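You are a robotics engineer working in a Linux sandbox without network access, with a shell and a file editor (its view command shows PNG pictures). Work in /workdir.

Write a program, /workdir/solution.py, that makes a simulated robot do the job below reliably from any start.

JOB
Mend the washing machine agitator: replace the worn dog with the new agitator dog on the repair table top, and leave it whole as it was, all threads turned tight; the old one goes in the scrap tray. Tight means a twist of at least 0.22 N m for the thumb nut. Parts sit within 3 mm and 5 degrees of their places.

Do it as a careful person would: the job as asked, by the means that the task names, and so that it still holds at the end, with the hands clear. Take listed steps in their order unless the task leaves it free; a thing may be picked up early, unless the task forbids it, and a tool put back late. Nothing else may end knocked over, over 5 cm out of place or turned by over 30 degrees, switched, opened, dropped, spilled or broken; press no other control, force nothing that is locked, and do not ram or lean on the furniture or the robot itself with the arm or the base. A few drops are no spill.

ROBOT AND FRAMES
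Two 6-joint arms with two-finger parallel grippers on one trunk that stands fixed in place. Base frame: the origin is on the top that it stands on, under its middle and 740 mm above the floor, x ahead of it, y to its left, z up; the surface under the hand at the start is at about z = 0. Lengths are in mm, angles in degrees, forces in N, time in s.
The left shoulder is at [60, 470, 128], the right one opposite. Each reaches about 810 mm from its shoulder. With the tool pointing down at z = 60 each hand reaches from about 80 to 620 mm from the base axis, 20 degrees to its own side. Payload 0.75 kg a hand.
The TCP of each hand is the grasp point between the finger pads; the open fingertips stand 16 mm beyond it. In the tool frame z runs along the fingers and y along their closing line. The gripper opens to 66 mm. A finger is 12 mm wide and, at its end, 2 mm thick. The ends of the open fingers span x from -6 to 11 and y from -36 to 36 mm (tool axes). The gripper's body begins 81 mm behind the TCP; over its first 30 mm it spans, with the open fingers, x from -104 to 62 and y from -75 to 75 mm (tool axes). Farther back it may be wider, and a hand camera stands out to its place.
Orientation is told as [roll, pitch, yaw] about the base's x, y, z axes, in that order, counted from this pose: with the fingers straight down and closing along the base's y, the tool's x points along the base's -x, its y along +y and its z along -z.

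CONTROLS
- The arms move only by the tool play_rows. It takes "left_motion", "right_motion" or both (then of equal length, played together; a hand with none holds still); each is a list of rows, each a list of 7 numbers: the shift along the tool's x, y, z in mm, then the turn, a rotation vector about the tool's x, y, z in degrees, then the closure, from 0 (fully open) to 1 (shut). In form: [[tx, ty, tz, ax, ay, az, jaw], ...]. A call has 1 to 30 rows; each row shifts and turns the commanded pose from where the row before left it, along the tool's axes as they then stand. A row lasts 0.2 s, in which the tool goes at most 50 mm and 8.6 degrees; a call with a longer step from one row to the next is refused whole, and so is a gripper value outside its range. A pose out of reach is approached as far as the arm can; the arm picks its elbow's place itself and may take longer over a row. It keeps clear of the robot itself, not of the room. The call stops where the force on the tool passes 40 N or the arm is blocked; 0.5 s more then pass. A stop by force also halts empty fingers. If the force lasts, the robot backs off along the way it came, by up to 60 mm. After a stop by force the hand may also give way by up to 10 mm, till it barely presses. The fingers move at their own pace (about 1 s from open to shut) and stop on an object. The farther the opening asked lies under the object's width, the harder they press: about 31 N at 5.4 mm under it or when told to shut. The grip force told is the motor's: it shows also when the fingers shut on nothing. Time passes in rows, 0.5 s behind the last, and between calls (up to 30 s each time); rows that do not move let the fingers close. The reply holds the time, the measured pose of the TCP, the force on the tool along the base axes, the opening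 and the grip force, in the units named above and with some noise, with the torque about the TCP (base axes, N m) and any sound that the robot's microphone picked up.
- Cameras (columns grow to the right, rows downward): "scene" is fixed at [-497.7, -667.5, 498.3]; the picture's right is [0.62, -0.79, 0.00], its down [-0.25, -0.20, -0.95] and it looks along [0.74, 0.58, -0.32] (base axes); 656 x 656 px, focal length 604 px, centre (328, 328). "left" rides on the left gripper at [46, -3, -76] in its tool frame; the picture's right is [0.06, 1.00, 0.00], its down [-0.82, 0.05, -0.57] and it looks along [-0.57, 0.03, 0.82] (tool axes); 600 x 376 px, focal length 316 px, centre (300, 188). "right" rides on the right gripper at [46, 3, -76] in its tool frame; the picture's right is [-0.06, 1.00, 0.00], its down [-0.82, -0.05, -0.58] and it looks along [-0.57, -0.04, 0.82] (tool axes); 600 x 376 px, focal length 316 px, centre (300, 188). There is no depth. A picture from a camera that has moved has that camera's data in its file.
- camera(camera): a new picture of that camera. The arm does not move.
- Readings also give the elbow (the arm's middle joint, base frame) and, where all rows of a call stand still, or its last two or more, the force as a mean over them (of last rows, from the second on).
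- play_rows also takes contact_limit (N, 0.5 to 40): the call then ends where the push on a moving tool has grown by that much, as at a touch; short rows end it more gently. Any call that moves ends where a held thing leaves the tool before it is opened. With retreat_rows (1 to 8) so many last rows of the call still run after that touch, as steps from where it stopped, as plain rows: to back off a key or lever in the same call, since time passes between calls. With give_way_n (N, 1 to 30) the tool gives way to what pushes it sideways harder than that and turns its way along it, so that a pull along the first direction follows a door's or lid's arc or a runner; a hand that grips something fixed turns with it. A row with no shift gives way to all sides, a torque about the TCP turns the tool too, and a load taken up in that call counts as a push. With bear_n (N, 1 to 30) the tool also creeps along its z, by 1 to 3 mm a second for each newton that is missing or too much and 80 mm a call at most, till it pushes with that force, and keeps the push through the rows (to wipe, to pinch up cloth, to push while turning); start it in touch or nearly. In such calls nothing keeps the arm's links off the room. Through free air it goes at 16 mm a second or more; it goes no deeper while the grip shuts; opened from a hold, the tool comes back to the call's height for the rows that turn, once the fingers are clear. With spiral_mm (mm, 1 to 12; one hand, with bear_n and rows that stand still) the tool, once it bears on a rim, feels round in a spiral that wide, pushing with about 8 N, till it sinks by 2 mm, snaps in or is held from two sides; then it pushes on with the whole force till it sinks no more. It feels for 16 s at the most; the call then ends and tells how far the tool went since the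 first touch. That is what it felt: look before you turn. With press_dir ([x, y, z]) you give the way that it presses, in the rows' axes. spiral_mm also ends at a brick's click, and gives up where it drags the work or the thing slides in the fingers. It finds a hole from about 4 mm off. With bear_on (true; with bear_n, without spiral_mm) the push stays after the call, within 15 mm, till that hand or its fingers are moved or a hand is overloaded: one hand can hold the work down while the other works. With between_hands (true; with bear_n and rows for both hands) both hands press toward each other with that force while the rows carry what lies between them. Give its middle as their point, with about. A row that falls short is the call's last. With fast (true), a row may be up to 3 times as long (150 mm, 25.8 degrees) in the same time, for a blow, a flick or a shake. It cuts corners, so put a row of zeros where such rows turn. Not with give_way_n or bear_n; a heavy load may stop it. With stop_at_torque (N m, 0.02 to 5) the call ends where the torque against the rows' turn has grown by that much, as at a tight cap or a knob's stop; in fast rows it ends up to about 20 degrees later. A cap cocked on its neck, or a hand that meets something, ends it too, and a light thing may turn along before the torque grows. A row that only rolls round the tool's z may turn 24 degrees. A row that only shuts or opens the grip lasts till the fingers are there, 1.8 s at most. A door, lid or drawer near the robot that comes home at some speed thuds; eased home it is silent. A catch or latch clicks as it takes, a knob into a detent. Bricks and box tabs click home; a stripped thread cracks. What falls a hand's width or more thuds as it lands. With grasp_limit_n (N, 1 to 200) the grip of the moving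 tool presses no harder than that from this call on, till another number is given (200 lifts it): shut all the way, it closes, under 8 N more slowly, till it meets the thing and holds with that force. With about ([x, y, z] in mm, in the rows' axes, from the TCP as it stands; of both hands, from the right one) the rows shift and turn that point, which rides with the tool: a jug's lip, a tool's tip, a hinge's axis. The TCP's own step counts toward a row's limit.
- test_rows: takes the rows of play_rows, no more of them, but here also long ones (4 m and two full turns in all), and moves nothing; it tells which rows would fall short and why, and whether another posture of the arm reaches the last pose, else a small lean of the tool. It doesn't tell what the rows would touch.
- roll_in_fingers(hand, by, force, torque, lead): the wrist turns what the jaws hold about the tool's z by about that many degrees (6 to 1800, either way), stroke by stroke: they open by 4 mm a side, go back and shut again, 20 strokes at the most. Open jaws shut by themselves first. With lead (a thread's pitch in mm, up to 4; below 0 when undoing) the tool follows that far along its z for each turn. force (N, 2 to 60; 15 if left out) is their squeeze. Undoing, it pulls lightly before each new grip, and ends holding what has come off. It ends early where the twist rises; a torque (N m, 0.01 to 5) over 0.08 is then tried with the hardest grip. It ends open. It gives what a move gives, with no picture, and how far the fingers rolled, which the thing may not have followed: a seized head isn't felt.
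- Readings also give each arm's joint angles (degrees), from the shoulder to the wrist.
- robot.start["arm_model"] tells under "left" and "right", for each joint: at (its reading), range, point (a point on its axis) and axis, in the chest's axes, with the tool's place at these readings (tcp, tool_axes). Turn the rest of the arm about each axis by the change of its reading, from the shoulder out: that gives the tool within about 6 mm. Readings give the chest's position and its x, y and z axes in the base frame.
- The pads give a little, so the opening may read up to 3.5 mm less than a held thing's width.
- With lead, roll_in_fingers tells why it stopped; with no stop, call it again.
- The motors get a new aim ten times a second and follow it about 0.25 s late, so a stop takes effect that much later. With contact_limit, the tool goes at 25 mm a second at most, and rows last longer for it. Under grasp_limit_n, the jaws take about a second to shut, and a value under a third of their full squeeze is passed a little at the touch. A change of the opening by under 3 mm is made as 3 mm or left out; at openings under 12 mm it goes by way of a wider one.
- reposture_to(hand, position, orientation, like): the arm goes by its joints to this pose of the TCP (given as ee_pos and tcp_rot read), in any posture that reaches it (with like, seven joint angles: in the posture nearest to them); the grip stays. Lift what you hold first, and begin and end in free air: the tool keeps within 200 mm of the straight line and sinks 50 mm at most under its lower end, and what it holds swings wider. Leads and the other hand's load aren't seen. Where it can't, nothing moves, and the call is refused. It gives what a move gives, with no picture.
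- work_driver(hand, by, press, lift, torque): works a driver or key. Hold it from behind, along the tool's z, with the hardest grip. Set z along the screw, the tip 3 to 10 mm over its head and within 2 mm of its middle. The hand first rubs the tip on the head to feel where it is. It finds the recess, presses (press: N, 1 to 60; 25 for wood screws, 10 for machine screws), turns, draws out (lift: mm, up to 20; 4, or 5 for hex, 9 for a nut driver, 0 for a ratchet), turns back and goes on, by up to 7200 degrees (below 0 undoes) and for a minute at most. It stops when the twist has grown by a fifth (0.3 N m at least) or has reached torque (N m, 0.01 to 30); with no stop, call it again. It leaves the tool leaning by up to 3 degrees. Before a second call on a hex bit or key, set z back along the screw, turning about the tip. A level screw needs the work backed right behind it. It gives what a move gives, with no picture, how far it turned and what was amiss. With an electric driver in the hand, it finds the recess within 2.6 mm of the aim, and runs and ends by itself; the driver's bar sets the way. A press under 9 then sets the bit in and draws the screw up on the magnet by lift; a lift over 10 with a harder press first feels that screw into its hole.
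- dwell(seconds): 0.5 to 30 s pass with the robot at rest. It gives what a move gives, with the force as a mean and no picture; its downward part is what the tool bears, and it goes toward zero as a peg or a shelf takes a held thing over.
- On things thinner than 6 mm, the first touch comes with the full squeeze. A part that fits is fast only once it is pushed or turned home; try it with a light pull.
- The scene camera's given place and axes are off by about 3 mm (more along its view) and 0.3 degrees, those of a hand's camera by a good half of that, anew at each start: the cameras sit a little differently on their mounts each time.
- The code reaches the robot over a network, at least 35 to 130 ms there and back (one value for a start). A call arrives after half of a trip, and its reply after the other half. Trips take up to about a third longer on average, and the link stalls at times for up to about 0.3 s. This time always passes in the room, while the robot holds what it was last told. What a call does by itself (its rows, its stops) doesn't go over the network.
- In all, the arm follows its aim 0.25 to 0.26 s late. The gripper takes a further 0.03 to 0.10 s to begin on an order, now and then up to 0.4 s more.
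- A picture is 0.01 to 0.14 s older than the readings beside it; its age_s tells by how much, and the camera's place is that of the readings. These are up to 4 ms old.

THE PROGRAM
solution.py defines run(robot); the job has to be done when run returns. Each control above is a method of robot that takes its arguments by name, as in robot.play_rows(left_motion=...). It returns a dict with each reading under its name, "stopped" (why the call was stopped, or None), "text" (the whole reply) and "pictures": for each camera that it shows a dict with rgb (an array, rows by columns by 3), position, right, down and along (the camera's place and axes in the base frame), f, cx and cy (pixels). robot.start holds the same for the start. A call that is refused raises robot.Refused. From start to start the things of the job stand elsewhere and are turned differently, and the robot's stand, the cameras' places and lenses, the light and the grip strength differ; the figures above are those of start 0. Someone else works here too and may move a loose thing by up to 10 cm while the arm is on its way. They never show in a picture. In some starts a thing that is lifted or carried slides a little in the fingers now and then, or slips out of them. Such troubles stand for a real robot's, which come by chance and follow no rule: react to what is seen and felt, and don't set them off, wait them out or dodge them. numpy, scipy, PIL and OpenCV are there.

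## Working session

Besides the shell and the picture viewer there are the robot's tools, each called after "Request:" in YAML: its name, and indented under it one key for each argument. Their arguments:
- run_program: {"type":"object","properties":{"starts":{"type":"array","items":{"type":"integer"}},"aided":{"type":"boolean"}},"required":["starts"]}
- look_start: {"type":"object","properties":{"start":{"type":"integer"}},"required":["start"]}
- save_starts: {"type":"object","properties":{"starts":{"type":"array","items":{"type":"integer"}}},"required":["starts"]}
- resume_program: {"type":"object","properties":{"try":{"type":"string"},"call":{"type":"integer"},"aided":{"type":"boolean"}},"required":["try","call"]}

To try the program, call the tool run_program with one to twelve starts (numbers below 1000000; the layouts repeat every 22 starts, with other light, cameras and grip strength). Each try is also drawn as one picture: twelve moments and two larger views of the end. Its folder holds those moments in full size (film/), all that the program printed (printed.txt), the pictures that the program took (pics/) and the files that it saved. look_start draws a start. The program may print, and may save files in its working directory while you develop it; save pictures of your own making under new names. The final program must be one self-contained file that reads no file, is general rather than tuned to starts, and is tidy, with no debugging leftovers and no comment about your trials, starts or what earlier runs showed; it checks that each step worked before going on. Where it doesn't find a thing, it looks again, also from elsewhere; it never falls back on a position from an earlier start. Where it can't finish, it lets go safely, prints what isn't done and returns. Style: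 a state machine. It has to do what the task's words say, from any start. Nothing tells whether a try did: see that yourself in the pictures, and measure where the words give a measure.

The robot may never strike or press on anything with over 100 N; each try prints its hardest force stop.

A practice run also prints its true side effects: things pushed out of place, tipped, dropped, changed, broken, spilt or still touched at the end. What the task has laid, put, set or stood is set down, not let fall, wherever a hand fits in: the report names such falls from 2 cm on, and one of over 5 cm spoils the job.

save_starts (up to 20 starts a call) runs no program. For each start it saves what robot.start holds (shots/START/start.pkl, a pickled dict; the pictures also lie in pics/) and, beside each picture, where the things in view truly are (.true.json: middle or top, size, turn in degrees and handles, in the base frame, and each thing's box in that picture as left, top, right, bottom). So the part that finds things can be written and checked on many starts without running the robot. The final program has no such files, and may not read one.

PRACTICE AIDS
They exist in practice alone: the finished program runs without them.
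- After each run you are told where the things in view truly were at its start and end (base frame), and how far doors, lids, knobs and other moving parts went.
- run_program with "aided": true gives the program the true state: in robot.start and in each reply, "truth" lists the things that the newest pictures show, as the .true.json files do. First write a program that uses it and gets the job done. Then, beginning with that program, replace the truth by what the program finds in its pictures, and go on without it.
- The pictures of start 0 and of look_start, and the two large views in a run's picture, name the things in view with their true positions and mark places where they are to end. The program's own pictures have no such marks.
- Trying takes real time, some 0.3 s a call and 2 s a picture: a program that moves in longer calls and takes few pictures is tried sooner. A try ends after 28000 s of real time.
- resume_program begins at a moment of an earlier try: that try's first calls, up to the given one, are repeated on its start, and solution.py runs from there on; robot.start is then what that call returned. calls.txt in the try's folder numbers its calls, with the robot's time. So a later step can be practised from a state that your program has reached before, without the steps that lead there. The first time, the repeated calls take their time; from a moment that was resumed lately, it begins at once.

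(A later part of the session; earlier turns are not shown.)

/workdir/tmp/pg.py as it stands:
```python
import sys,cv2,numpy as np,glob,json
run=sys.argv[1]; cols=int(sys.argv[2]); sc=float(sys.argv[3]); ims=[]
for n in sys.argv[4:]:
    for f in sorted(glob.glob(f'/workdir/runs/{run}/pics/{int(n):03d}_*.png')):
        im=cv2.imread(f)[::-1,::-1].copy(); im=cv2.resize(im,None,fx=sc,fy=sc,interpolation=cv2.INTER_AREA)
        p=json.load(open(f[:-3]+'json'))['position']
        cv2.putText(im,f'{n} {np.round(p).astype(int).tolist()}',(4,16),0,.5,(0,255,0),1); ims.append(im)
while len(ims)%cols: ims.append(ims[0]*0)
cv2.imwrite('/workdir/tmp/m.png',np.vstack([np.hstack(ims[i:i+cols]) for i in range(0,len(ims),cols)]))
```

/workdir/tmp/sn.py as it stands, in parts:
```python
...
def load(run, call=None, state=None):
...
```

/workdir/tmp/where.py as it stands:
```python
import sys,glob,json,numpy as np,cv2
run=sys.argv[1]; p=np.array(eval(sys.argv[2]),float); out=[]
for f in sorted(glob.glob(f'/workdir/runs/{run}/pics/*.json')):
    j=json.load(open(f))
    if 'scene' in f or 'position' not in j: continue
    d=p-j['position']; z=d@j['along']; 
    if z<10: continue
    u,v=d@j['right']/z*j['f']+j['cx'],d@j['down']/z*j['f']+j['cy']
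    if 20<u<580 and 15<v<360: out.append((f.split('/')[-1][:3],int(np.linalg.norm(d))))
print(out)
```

Request:
run_program:
  starts: [700,701,702,703,704,705,706,707,708,709,710,711]
  aided: false

```text
start 700: the program ran to its end; ended at 1228 s after 806 calls; force stops 0; side effects: none; picture: runs/074_start700/film.png
truly, at the start (base frame, mm): agitator base middle [211.0, -142.0, 105.0], turned -57.0 degrees; thrust ring middle [211.0, -142.0, 57.0], turned -57.0 degrees; agitator dog middle [19.0, -205.0, 11.0], turned 105.0 degrees; auger sleeve middle [211.0, -142.0, 108.0], turned -57.0 degrees; retainer plate middle [211.0, -142.0, 166.0], turned -57.0 degrees; softener cup middle [211.0, -142.0, 198.0], turned -57.0 degrees; scrap top [299.0, 141.0, 4.0], turned -84.0 degrees; leaflet middle [525.0, -411.0, 133.0], turned -87.0 degrees; washer parts box middle [530.0, 420.0, 40.0], turned -78.0 degrees
truly, at the end (base frame, mm): agitator base middle [210.0, -144.0, 105.0], turned -57.0 degrees; thrust ring middle [210.0, -143.0, 57.0], turned -57.0 degrees; dog carrier middle [210.0, -144.0, 113.0], turned -58.0 degrees; agitator dog middle [234.0, -129.0, 123.0], turned 32.0 degrees; agitator dog middle [196.0, -120.0, 123.0], turned 122.0 degrees; agitator dog middle [187.0, -158.0, 123.0], turned -148.0 degrees; auger sleeve middle [210.0, -144.0, 108.0], turned -58.0 degrees; retainer plate middle [210.0, -144.0, 166.0], turned -46.0 degrees; softener cup middle [210.0, -144.0, 198.0], turned -57.0 degrees; worn dog middle [299.0, 143.0, 15.0], turned -54.0 degrees; scrap top [299.0, 141.0, 4.0], turned -84.0 degrees; leaflet middle [525.0, -411.0, 133.0], turned -87.0 degrees; washer parts box middle [530.0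, 420.0, 40.0], turned -78.0 degrees
While trying to set in the new dog: the right arm cannot reach far enough.
The agitator is mended.

start 701: the program ran to its end; ended at 1125 s after 772 calls; force stops 0; side effects: none; picture: runs/074_start701/film.png
truly, at the start (base frame, mm): agitator base middle [194.0, -45.0, 105.0], turned -94.0 degrees; thrust ring middle [194.0, -45.0, 57.0], turned -94.0 degrees; agitator dog middle [209.0, -341.0, 11.0], turned 10.0 degrees; auger sleeve middle [194.0, -45.0, 108.0], turned -94.0 degrees; retainer plate middle [194.0, -45.0, 166.0], turned -94.0 degrees; softener cup middle [194.0, -45.0, 198.0], turned -94.0 degrees; scrap top [154.0, 279.0, 4.0], turned -119.0 degrees; leaflet middle [482.0, -334.0, 133.0], turned -102.0 degrees; washer parts box middle [530.0, 420.0, 40.0], turned -78.0 degrees; scrap tray middle [154.0, 279.0, 11.0], turned -119.0 degrees
truly, at the end (base frame, mm): agitator base middle [189.0, -43.0, 105.0], turned -96.0 degrees; thrust ring middle [189.0, -43.0, 57.0], turned -96.0 degrees; auger sleeve middle [189.0, -43.0, 108.0], turned -98.0 degrees; retainer plate middle [189.0, -43.0, 166.0], turned -99.0 degrees; softener cup middle [189.0, -43.0, 198.0], turned -96.0 degrees; worn dog middle [154.0, 278.0, 15.0], turned -145.0 degrees; scrap top [154.0, 279.0, 4.0], turned -119.0 degrees; leaflet middle [482.0, -334.0, 133.0], turned -102.0 degrees; scrap tray middle [154.0, 279.0, 11.0], turned -119.0 degrees; washer parts box middle [530.0, 420.0, 40.0], turned -78.0 degrees
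The agitator is mended.

start 702: the program ran to its end; ended at 1042 s after 713 calls; force stops 0; side effects: none; picture: runs/074_start702/film.png
truly, at the start (base frame, mm): agitator base middle [152.0, 211.0, 105.0], turned -109.0 degrees; thrust ring middle [152.0, 211.0, 57.0], turned -109.0 degrees; agitator dog middle [279.0, -5.0, 11.0], turned -3.0 degrees; auger sleeve middle [152.0, 211.0, 108.0], turned -109.0 degrees; retainer plate middle [152.0, 211.0, 166.0], turned -109.0 degrees; softener cup middle [152.0, 211.0, 198.0], turned -109.0 degrees; scrap top [264.0, 472.0, 4.0], turned -110.0 degrees; scrap tray middle [264.0, 472.0, 11.0], turned -110.0 degrees; leaflet middle [446.0, 10.0, 133.0], turned -80.0 degrees
truly, at the end (base frame, mm): agitator base middle [153.0, 212.0, 105.0], turned -109.0 degrees; thrust ring middle [154.0, 212.0, 57.0], turned -109.0 degrees; auger sleeve middle [153.0, 212.0, 108.0], turned -108.0 degrees; retainer plate middle [153.0, 212.0, 166.0], turned -108.0 degrees; softener cup middle [153.0, 212.0, 198.0], turned -105.0 degrees; worn dog middle [261.0, 472.0, 15.0], turned -170.0 degrees; scrap top [264.0, 472.0, 4.0], turned -110.0 degrees; scrap tray middle [264.0, 472.0, 11.0], turned -110.0 degrees
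While trying to take off the cup: the cup has left the fingers.
The agitator is mended.

start 703: the program ran to its end; ended at 1087 s after 768 calls; force stops 0; side effects: none; picture: runs/074_start703/film.png
truly, at the start (base frame, mm): agitator base middle [36.0, -238.0, 105.0], turned -86.0 degrees; thrust ring middle [36.0, -238.0, 57.0], turned -86.0 degrees; agitator dog middle [224.0, -323.0, 11.0], turned -166.0 degrees; auger sleeve middle [36.0, -238.0, 108.0], turned -86.0 degrees; retainer plate middle [36.0, -238.0, 166.0], turned -86.0 degrees; softener cup middle [36.0, -238.0, 198.0], turned -86.0 degrees; scrap top [230.0, 105.0, 4.0], turned -101.0 degrees; leaflet middle [435.0, -354.0, 133.0], turned -88.0 degrees; washer parts box middle [480.0, 370.0, 40.0], turned -78.0 degrees
truly, at the end (base frame, mm): agitator base middle [34.0, -238.0, 105.0], turned -88.0 degrees; thrust ring middle [34.0, -238.0, 57.0], turned -88.0 degrees; auger sleeve middle [34.0, -238.0, 108.0], turned -87.0 degrees; retainer plate middle [34.0, -238.0, 166.0], turned -87.0 degrees; thumb nut middle [34.0, -238.0, 184.0], turned -177.0 degrees; softener cup middle [34.0, -238.0, 198.0], turned -85.0 degrees; worn dog middle [230.0, 105.0, 15.0], turned 139.0 degrees; scrap top [230.0, 105.0, 4.0], turned -101.0 degrees; leaflet middle [435.0, -354.0, 133.0], turned -88.0 degrees; washer parts box middle [480.0, 370.0, 40.0], turned -78.0 degrees
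The agitator is mended.

start 704: the program ran to its end; ended at 1181 s after 789 calls; force stops 0; side effects: none; picture: runs/074_start704/film.png
truly, at the start (base frame, mm): agitator base middle [199.0, -99.0, 105.0], turned -104.0 degrees; thrust ring middle [199.0, -99.0, 57.0], turned -104.0 degrees; agitator dog middle [39.0, -170.0, 11.0], turned 13.0 degrees; auger sleeve middle [199.0, -99.0, 108.0], turned -104.0 degrees; retainer plate middle [199.0, -99.0, 166.0], turned -104.0 degrees; softener cup middle [199.0, -99.0, 198.0], turned -104.0 degrees; scrap top [191.0, 164.0, 4.0], turned -56.0 degrees; leaflet middle [507.0, -301.0, 133.0], turned -91.0 degrees; washer parts box middle [530.0, 420.0, 40.0], turned -78.0 degrees
truly, at the end (base frame, mm): agitator base middle [199.0, -97.0, 105.0], turned -105.0 degrees; thrust ring middle [199.0, -97.0, 57.0], turned -106.0 degrees; auger sleeve middle [199.0, -97.0, 108.0], turned -107.0 degrees; retainer plate middle [199.0, -97.0, 166.0], turned -107.0 degrees; softener cup middle [199.0, -97.0, 198.0], turned -105.0 degrees; worn dog middle [192.0, 163.0, 15.0], turned -118.0 degrees; scrap top [191.0, 164.0, 4.0], turned -56.0 degrees; leaflet middle [507.0, -301.0, 133.0], turned -91.0 degrees; washer parts box middle [530.0, 420.0, 40.0], turned -78.0 degrees
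The agitator is mended.

start 705: the program ran to its end; ended at 1103 s after 775 calls; force stops 0; side effects: none; picture: runs/074_start705/film.png
truly, at the start (base frame, mm): agitator base middle [142.0, 231.0, 105.0], turned -90.0 degrees; thrust ring middle [142.0, 231.0, 57.0], turned -90.0 degrees; agitator dog middle [52.0, -67.0, 11.0], turned -149.0 degrees; auger sleeve middle [142.0, 231.0, 108.0], turned -90.0 degrees; retainer plate middle [142.0, 231.0, 166.0], turned -90.0 degrees; softener cup middle [142.0, 231.0, 198.0], turned -90.0 degrees; scrap top [253.0, 484.0, 4.0], turned -64.0 degrees; scrap tray middle [253.0, 484.0, 11.0], turned -64.0 degrees; leaflet middle [411.0, -129.0, 133.0], turned -75.0 degrees
truly, at the end (base frame, mm): agitator base middle [141.0, 230.0, 105.0], turned -91.0 degrees; thrust ring middle [141.0, 230.0, 57.0], turned -91.0 degrees; auger sleeve middle [140.0, 230.0, 108.0], turned -92.0 degrees; retainer plate middle [141.0, 230.0, 166.0], turned -90.0 degrees; softener cup middle [141.0, 230.0, 198.0], turned -104.0 degrees; scrap tray middle [253.0, 484.0, 11.0], turned -64.0 degrees
While trying to take off the cup: the cup has left the fingers.
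The agitator is mended.

start 706: the program ran to its end; ended at 1024 s after 739 calls; force stops 0; side effects: none; picture: runs/074_start706/film.png
truly, at the start (base frame, mm): agitator base middle [86.0, -255.0, 105.0], turned -90.0 degrees; thrust ring middle [86.0, -255.0, 57.0], turned -90.0 degrees; auger sleeve middle [86.0, -255.0, 108.0], turned -90.0 degrees; retainer plate middle [86.0, -255.0, 166.0], turned -90.0 degrees; softener cup middle [86.0, -255.0, 198.0], turned -90.0 degrees; scrap top [129.0, 3.0, 4.0], turned -93.0 degrees; leaflet middle [395.0, -541.0, 133.0], turned -80.0 degrees; washer parts box middle [480.0, 320.0, 40.0], turned -78.0 degrees
truly, at the end (base frame, mm): agitator base middle [86.0, -256.0, 105.0], turned -92.0 degrees; thrust ring middle [87.0, -256.0, 58.0], turned -92.0 degrees; auger sleeve middle [87.0, -256.0, 108.0], turned -91.0 degrees; retainer plate middle [87.0, -257.0, 166.0], turned -92.0 degrees; softener cup middle [86.0, -256.0, 198.0], turned -90.0 degrees; worn dog middle [127.0, 2.0, 15.0], turned -153.0 degrees; scrap top [129.0, 3.0, 4.0], turned -93.0 degrees; leaflet middle [395.0, -541.0, 133.0], turned -80.0 degrees; washer parts box middle [480.0, 320.0, 40.0], turned -78.0 degrees
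The agitator is mended.

start 707: the program ran to its end; ended at 1058 s after 763 calls; force stops 0; side effects: none; picture: runs/074_start707/film.png
truly, at the start (base frame, mm): agitator base middle [103.0, 222.0, 105.0], turned -113.0 degrees; thrust ring middle [103.0, 222.0, 57.0], turned -113.0 degrees; agitator dog middle [271.0, -76.0, 11.0], turned -169.0 degrees; auger sleeve middle [103.0, 222.0, 108.0], turned -113.0 degrees; retainer plate middle [103.0, 222.0, 166.0], turned -113.0 degrees; softener cup middle [103.0, 222.0, 198.0], turned -113.0 degrees; scrap top [260.0, 537.0, 4.0], turned -111.0 degrees; scrap tray middle [260.0, 537.0, 11.0], turned -111.0 degrees; leaflet middle [420.0, -197.0, 133.0], turned -97.0 degrees
truly, at the end (base frame, mm): agitator base middle [103.0, 222.0, 105.0], turned -115.0 degrees; thrust ring middle [103.0, 221.0, 57.0], turned -116.0 degrees; auger sleeve middle [103.0, 222.0, 108.0], turned -116.0 degrees; retainer plate middle [103.0, 222.0, 166.0], turned -116.0 degrees; softener cup middle [103.0, 222.0, 198.0], turned -111.0 degrees; worn dog middle [259.0, 537.0, 15.0], turned -141.0 degrees; scrap top [260.0, 537.0, 4.0], turned -111.0 degrees; scrap tray middle [260.0, 537.0, 11.0], turned -111.0 degrees; leaflet middle [420.0, -197.0, 133.0], turned -97.0 degrees
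The agitator is mended.

start 708: the program ran to its end; ended at 1098 s after 759 calls; force stops 0; side effects: none; picture: runs/074_start708/film.png
truly, at the start (base frame, mm): agitator base middle [131.0, -230.0, 105.0], turned -128.0 degrees; thrust ring middle [131.0, -230.0, 57.0], turned -128.0 degrees; agitator dog middle [276.0, -449.0, 11.0], turned 84.0 degrees; auger sleeve middle [131.0, -230.0, 108.0], turned -128.0 degrees; retainer plate middle [131.0, -230.0, 166.0], turned -128.0 degrees; softener cup middle [131.0, -230.0, 198.0], turned -128.0 degrees; scrap top [146.0, 127.0, 4.0], turned -123.0 degrees; leaflet middle [441.0, -528.0, 133.0], turned -92.0 degrees; washer parts box middle [530.0, 320.0, 40.0], turned -78.0 degrees
truly, at the end (base frame, mm): agitator base middle [132.0, -230.0, 105.0], turned -129.0 degrees; thrust ring middle [131.0, -230.0, 57.0], turned -130.0 degrees; auger sleeve middle [131.0, -230.0, 108.0], turned -133.0 degrees; retainer plate middle [132.0, -231.0, 166.0], turned -132.0 degrees; softener cup middle [132.0, -230.0, 198.0], turned -134.0 degrees; worn dog middle [149.0, 129.0, 15.0], turned 27.0 degrees; scrap top [146.0, 127.0, 4.0], turned -123.0 degrees; leaflet middle [441.0, -528.0, 133.0], turned -92.0 degrees; washer parts box middle [530.0, 320.0, 40.0], turned -78.0 degrees
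While trying to put the worn dog in the scrap tray: the worn dog is not where it was.
The agitator is mended.

start 709: the program ran to its end; ended at 1043 s after 726 calls; force stops 0; side effects: none; picture: runs/074_start709/film.png
truly, at the start (base frame, mm): agitator base middle [107.0, -213.0, 105.0], turned -58.0 degrees; thrust ring middle [107.0, -213.0, 57.0], turned -58.0 degrees; agitator dog middle [270.0, -486.0, 11.0], turned -122.0 degrees; auger sleeve middle [107.0, -213.0, 108.0], turned -58.0 degrees; retainer plate middle [107.0, -213.0, 166.0], turned -58.0 degrees; softener cup middle [107.0, -213.0, 198.0], turned -58.0 degrees; scrap top [204.0, 95.0, 4.0], turned -87.0 degrees; leaflet middle [440.0, -599.0, 133.0], turned -90.0 degrees; washer parts box middle [530.0, 320.0, 40.0], turned -78.0 degrees
truly, at the end (base frame, mm): agitator base middle [105.0, -215.0, 105.0], turned -60.0 degrees; thrust ring middle [105.0, -215.0, 57.0], turned -60.0 degrees; auger sleeve middle [105.0, -215.0, 108.0], turned -61.0 degrees; softener cup middle [105.0, -215.0, 198.0], turned -58.0 degrees; worn dog middle [204.0, 92.0, 15.0], turned 62.0 degrees; scrap top [204.0, 95.0, 4.0], turned -87.0 degrees; leaflet middle [440.0, -599.0, 133.0], turned -90.0 degrees; washer parts box middle [530.0, 320.0, 40.0], turned -78.0 degrees
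The agitator is mended.

start 710: the program ran to its end; ended at 1079 s after 764 calls; force stops 0; side effects: none; picture: runs/074_start710/film.png
truly, at the start (base frame, mm): agitator base middle [249.0, 17.0, 105.0], turned -87.0 degrees; thrust ring middle [249.0, 17.0, 57.0], turned -87.0 degrees; agitator dog middle [158.0, -273.0, 11.0], turned 50.0 degrees; auger sleeve middle [249.0, 17.0, 108.0], turned -87.0 degrees; retainer plate middle [249.0, 17.0, 166.0], turned -87.0 degrees; softener cup middle [249.0, 17.0, 198.0], turned -87.0 degrees; scrap top [371.0, 261.0, 4.0], turned -129.0 degrees; scrap tray middle [371.0, 261.0, 11.0], turned -129.0 degrees; leaflet middle [409.0, -355.0, 133.0], turned -90.0 degrees
truly, at the end (base frame, mm): agitator base middle [252.0, 16.0, 105.0], turned -88.0 degrees; thrust ring middle [252.0, 16.0, 57.0], turned -88.0 degrees; auger sleeve middle [252.0, 15.0, 108.0], turned -87.0 degrees; retainer plate middle [252.0, 16.0, 166.0], turned -87.0 degrees; softener cup middle [252.0, 16.0, 198.0], turned -78.0 degrees; worn dog middle [375.0, 259.0, 15.0], turned 140.0 degrees; scrap top [371.0, 261.0, 4.0], turned -129.0 degrees; leaflet middle [409.0, -355.0, 133.0], turned -90.0 degrees; scrap tray middle [371.0, 261.0, 11.0], turned -129.0 degrees
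The agitator is mended.

start 711: the program ran to its end; ended at 1017 s after 710 calls; force stops 0; side effects: none; picture: runs/074_start711/film.png
truly, at the start (base frame, mm): agitator base middle [203.0, 244.0, 105.0], turned -55.0 degrees; thrust ring middle [203.0, 244.0, 57.0], turned -55.0 degrees; agitator dog middle [212.0, -98.0, 11.0], turned 154.0 degrees; auger sleeve middle [203.0, 244.0, 108.0], turned -55.0 degrees; retainer plate middle [203.0, 244.0, 166.0], turned -55.0 degrees; softener cup middle [203.0, 244.0, 198.0], turned -55.0 degrees; scrap top [270.0, 486.0, 4.0], turned -80.0 degrees; scrap tray middle [270.0, 486.0, 11.0], turned -80.0 degrees; leaflet middle [429.0, -154.0, 133.0], turned -98.0 degrees
truly, at the end (base frame, mm): agitator base middle [202.0, 243.0, 105.0], turned -55.0 degrees; thrust ring middle [202.0, 243.0, 57.0], turned -55.0 degrees; auger sleeve middle [202.0, 242.0, 108.0], turned -55.0 degrees; retainer plate middle [202.0, 243.0, 166.0], turned -55.0 degrees; softener cup middle [202.0, 243.0, 198.0], turned -49.0 degrees; worn dog middle [269.0, 486.0, 15.0], turned -170.0 degrees; scrap top [270.0, 486.0, 4.0], turned -80.0 degrees; scrap tray middle [270.0, 486.0, 11.0], turned -80.0 degrees
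The agitator is mended.
```

```bash
cd /workdir && cat > tmp/chk.py <<'E'
import glob,json,cv2,numpy as np
def crop(f,mask,r,tag):
    im=cv2.imread(f); ys,xs=np.nonzero(mask); c=int(np.median(xs)),int(np.median(ys))
    im=cv2.copyMakeBorder(im,r,r,r,r,0)[c[1]:c[1]+2*r,c[0]:c[0]+2*r][::-1,::-1]
    im=cv2.resize(im,(260,260),interpolation=cv2.INTER_CUBIC); cv2.putText(im,tag,(4,16),0,.5,(0,255,0),1); return im
A,B=[],[]
for s in range(700,712):
    fs=sorted(f for f in glob.glob(f'runs/074_start{s}/pics/*.png') if 'scene' not in f)
    Y=R=None
    for f in fs:
        h=cv2.cvtColor(cv2.imread(f),cv2.COLOR_BGR2HSV); z=json.load(open(f[:-3]+'json'))['position'][2]
        y=(h[...,0]>19)&(h[...,0]<32)&(h[...,1]>150)&(h[...,2]>70); y[:90]=0; y[:,:190]=0; y[:,410:]=0; y[260:]=0
        r=((h[...,0]<6)|(h[...,0]>174))&(h[...,1]>150)&(h[...,2]>60); r[:,:220]=0; r[:,380:]=0
        if y.sum()>900 and 290<z<345: Y=f,y
        if r.sum()>2000 and z>250: R=f,r
    A.append(crop(*Y,75,f'{s} '+Y[0].split('/')[-1][:3])); B.append(crop(*R,115,f'{s} '+R[0].split('/')[-1][:3]))
cv2.imwrite('tmp/m.png',np.vstack([np.hstack(x) for x in (A[:6],A[6:],B[:6],B[6:])]))
E
python3 tmp/chk.py; python3 tmp/where.py 074_start705 "(253,484,10)"
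```

```text
[('004', 547), ('006', 536), ('009', 481), ('016', 507), ('029', 951), ('032', 928), ('037', 691), ('043', 808), ('045', 805), ('054', 526), ('060', 479), ('064', 937), ('068', 233), ('072', 769), ('107', 371), ('169', 474), ('172', 451), ('174', 428), ('178', 426), ('182', 397), ('188', 363), ('198', 363), ('209', 364), ('220', 363), ('229', 365), ('237', 366), ('246', 366), ('258', 365), ('270', 417), ('361', 406), ('380', 406), ('383', 189), ('385', 141), ('399', 138), ('406', 403), ('480', 397), ('499', 399), ('635', 396), ('637', 389), ('659', 386), ('672', 385), ('682', 383), ('694', 381), ('706', 381), ('715', 382), ('727', 381), ('740', 380)]
```

View /workdir/tmp/m.png

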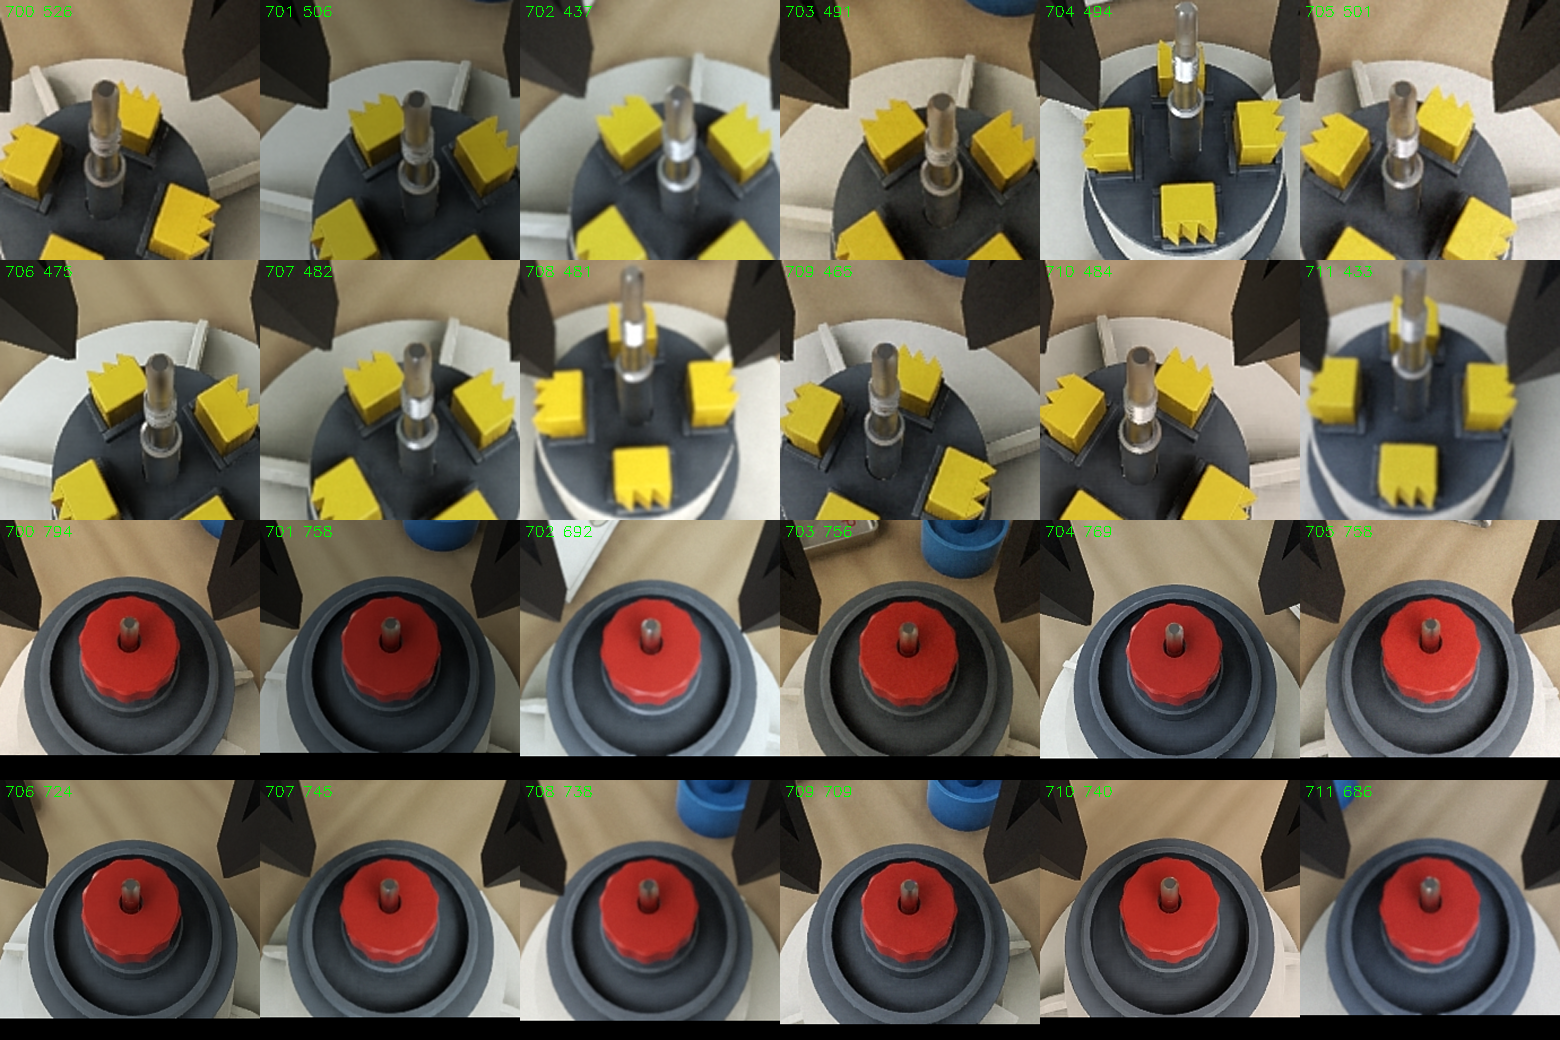

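```bash
cd /workdir && python3 tmp/pg.py 074_start705 3 0.7 399 499 637 && cp tmp/m.png tmp/m1.png && python3 tmp/where.py 074_start708 "(146,127,10)" > tmp/o.txt && python3 - <<'E'
import subprocess,cv2,numpy as np
L=[n for n,d in eval(open('/workdir/tmp/o.txt').read()) if d<300 and int(n)>300][-3:]
subprocess.run(['python3','tmp/pg.py','074_start708','3','0.7',*L])
cv2.imwrite('tmp/m.png',np.vstack([cv2.imread('tmp/m1.png'),cv2.imread('tmp/m.png')]))
E
cmp solution.py runs/074_start711/solution.py && echo same; cat runs/074_start7*/printed.txt | sort | uniq -c
```

```text
same
     12 The agitator is mended.
      1 While trying to put the worn dog in the scrap tray: the worn dog is not where it was.
      1 While trying to set in the new dog: the right arm cannot reach far enough.
      2 While trying to take off the cup: the cup has left the fingers.
```

View /workdir/tmp/m.png

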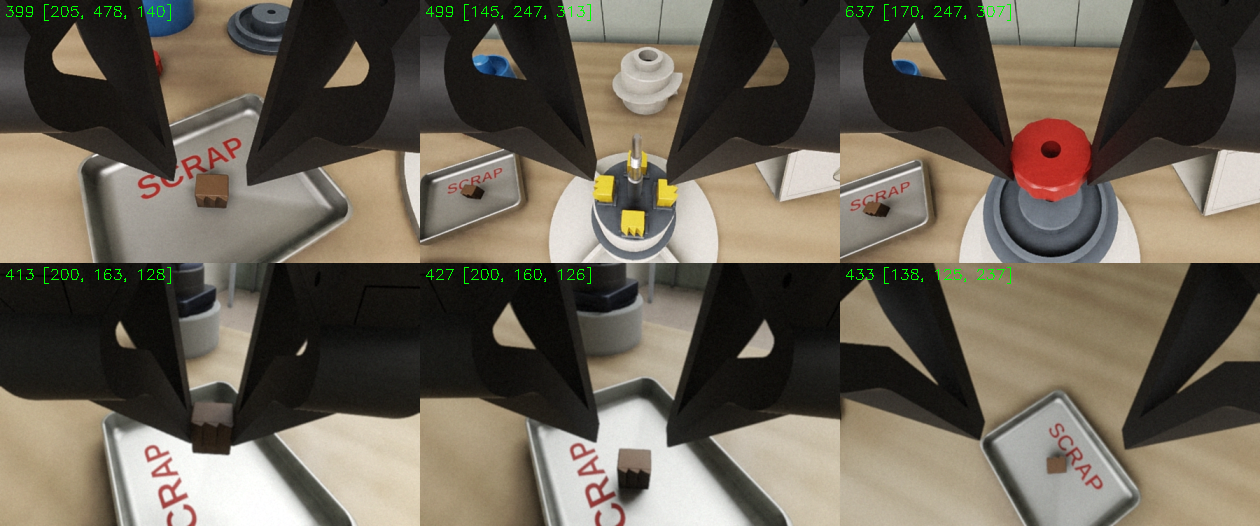

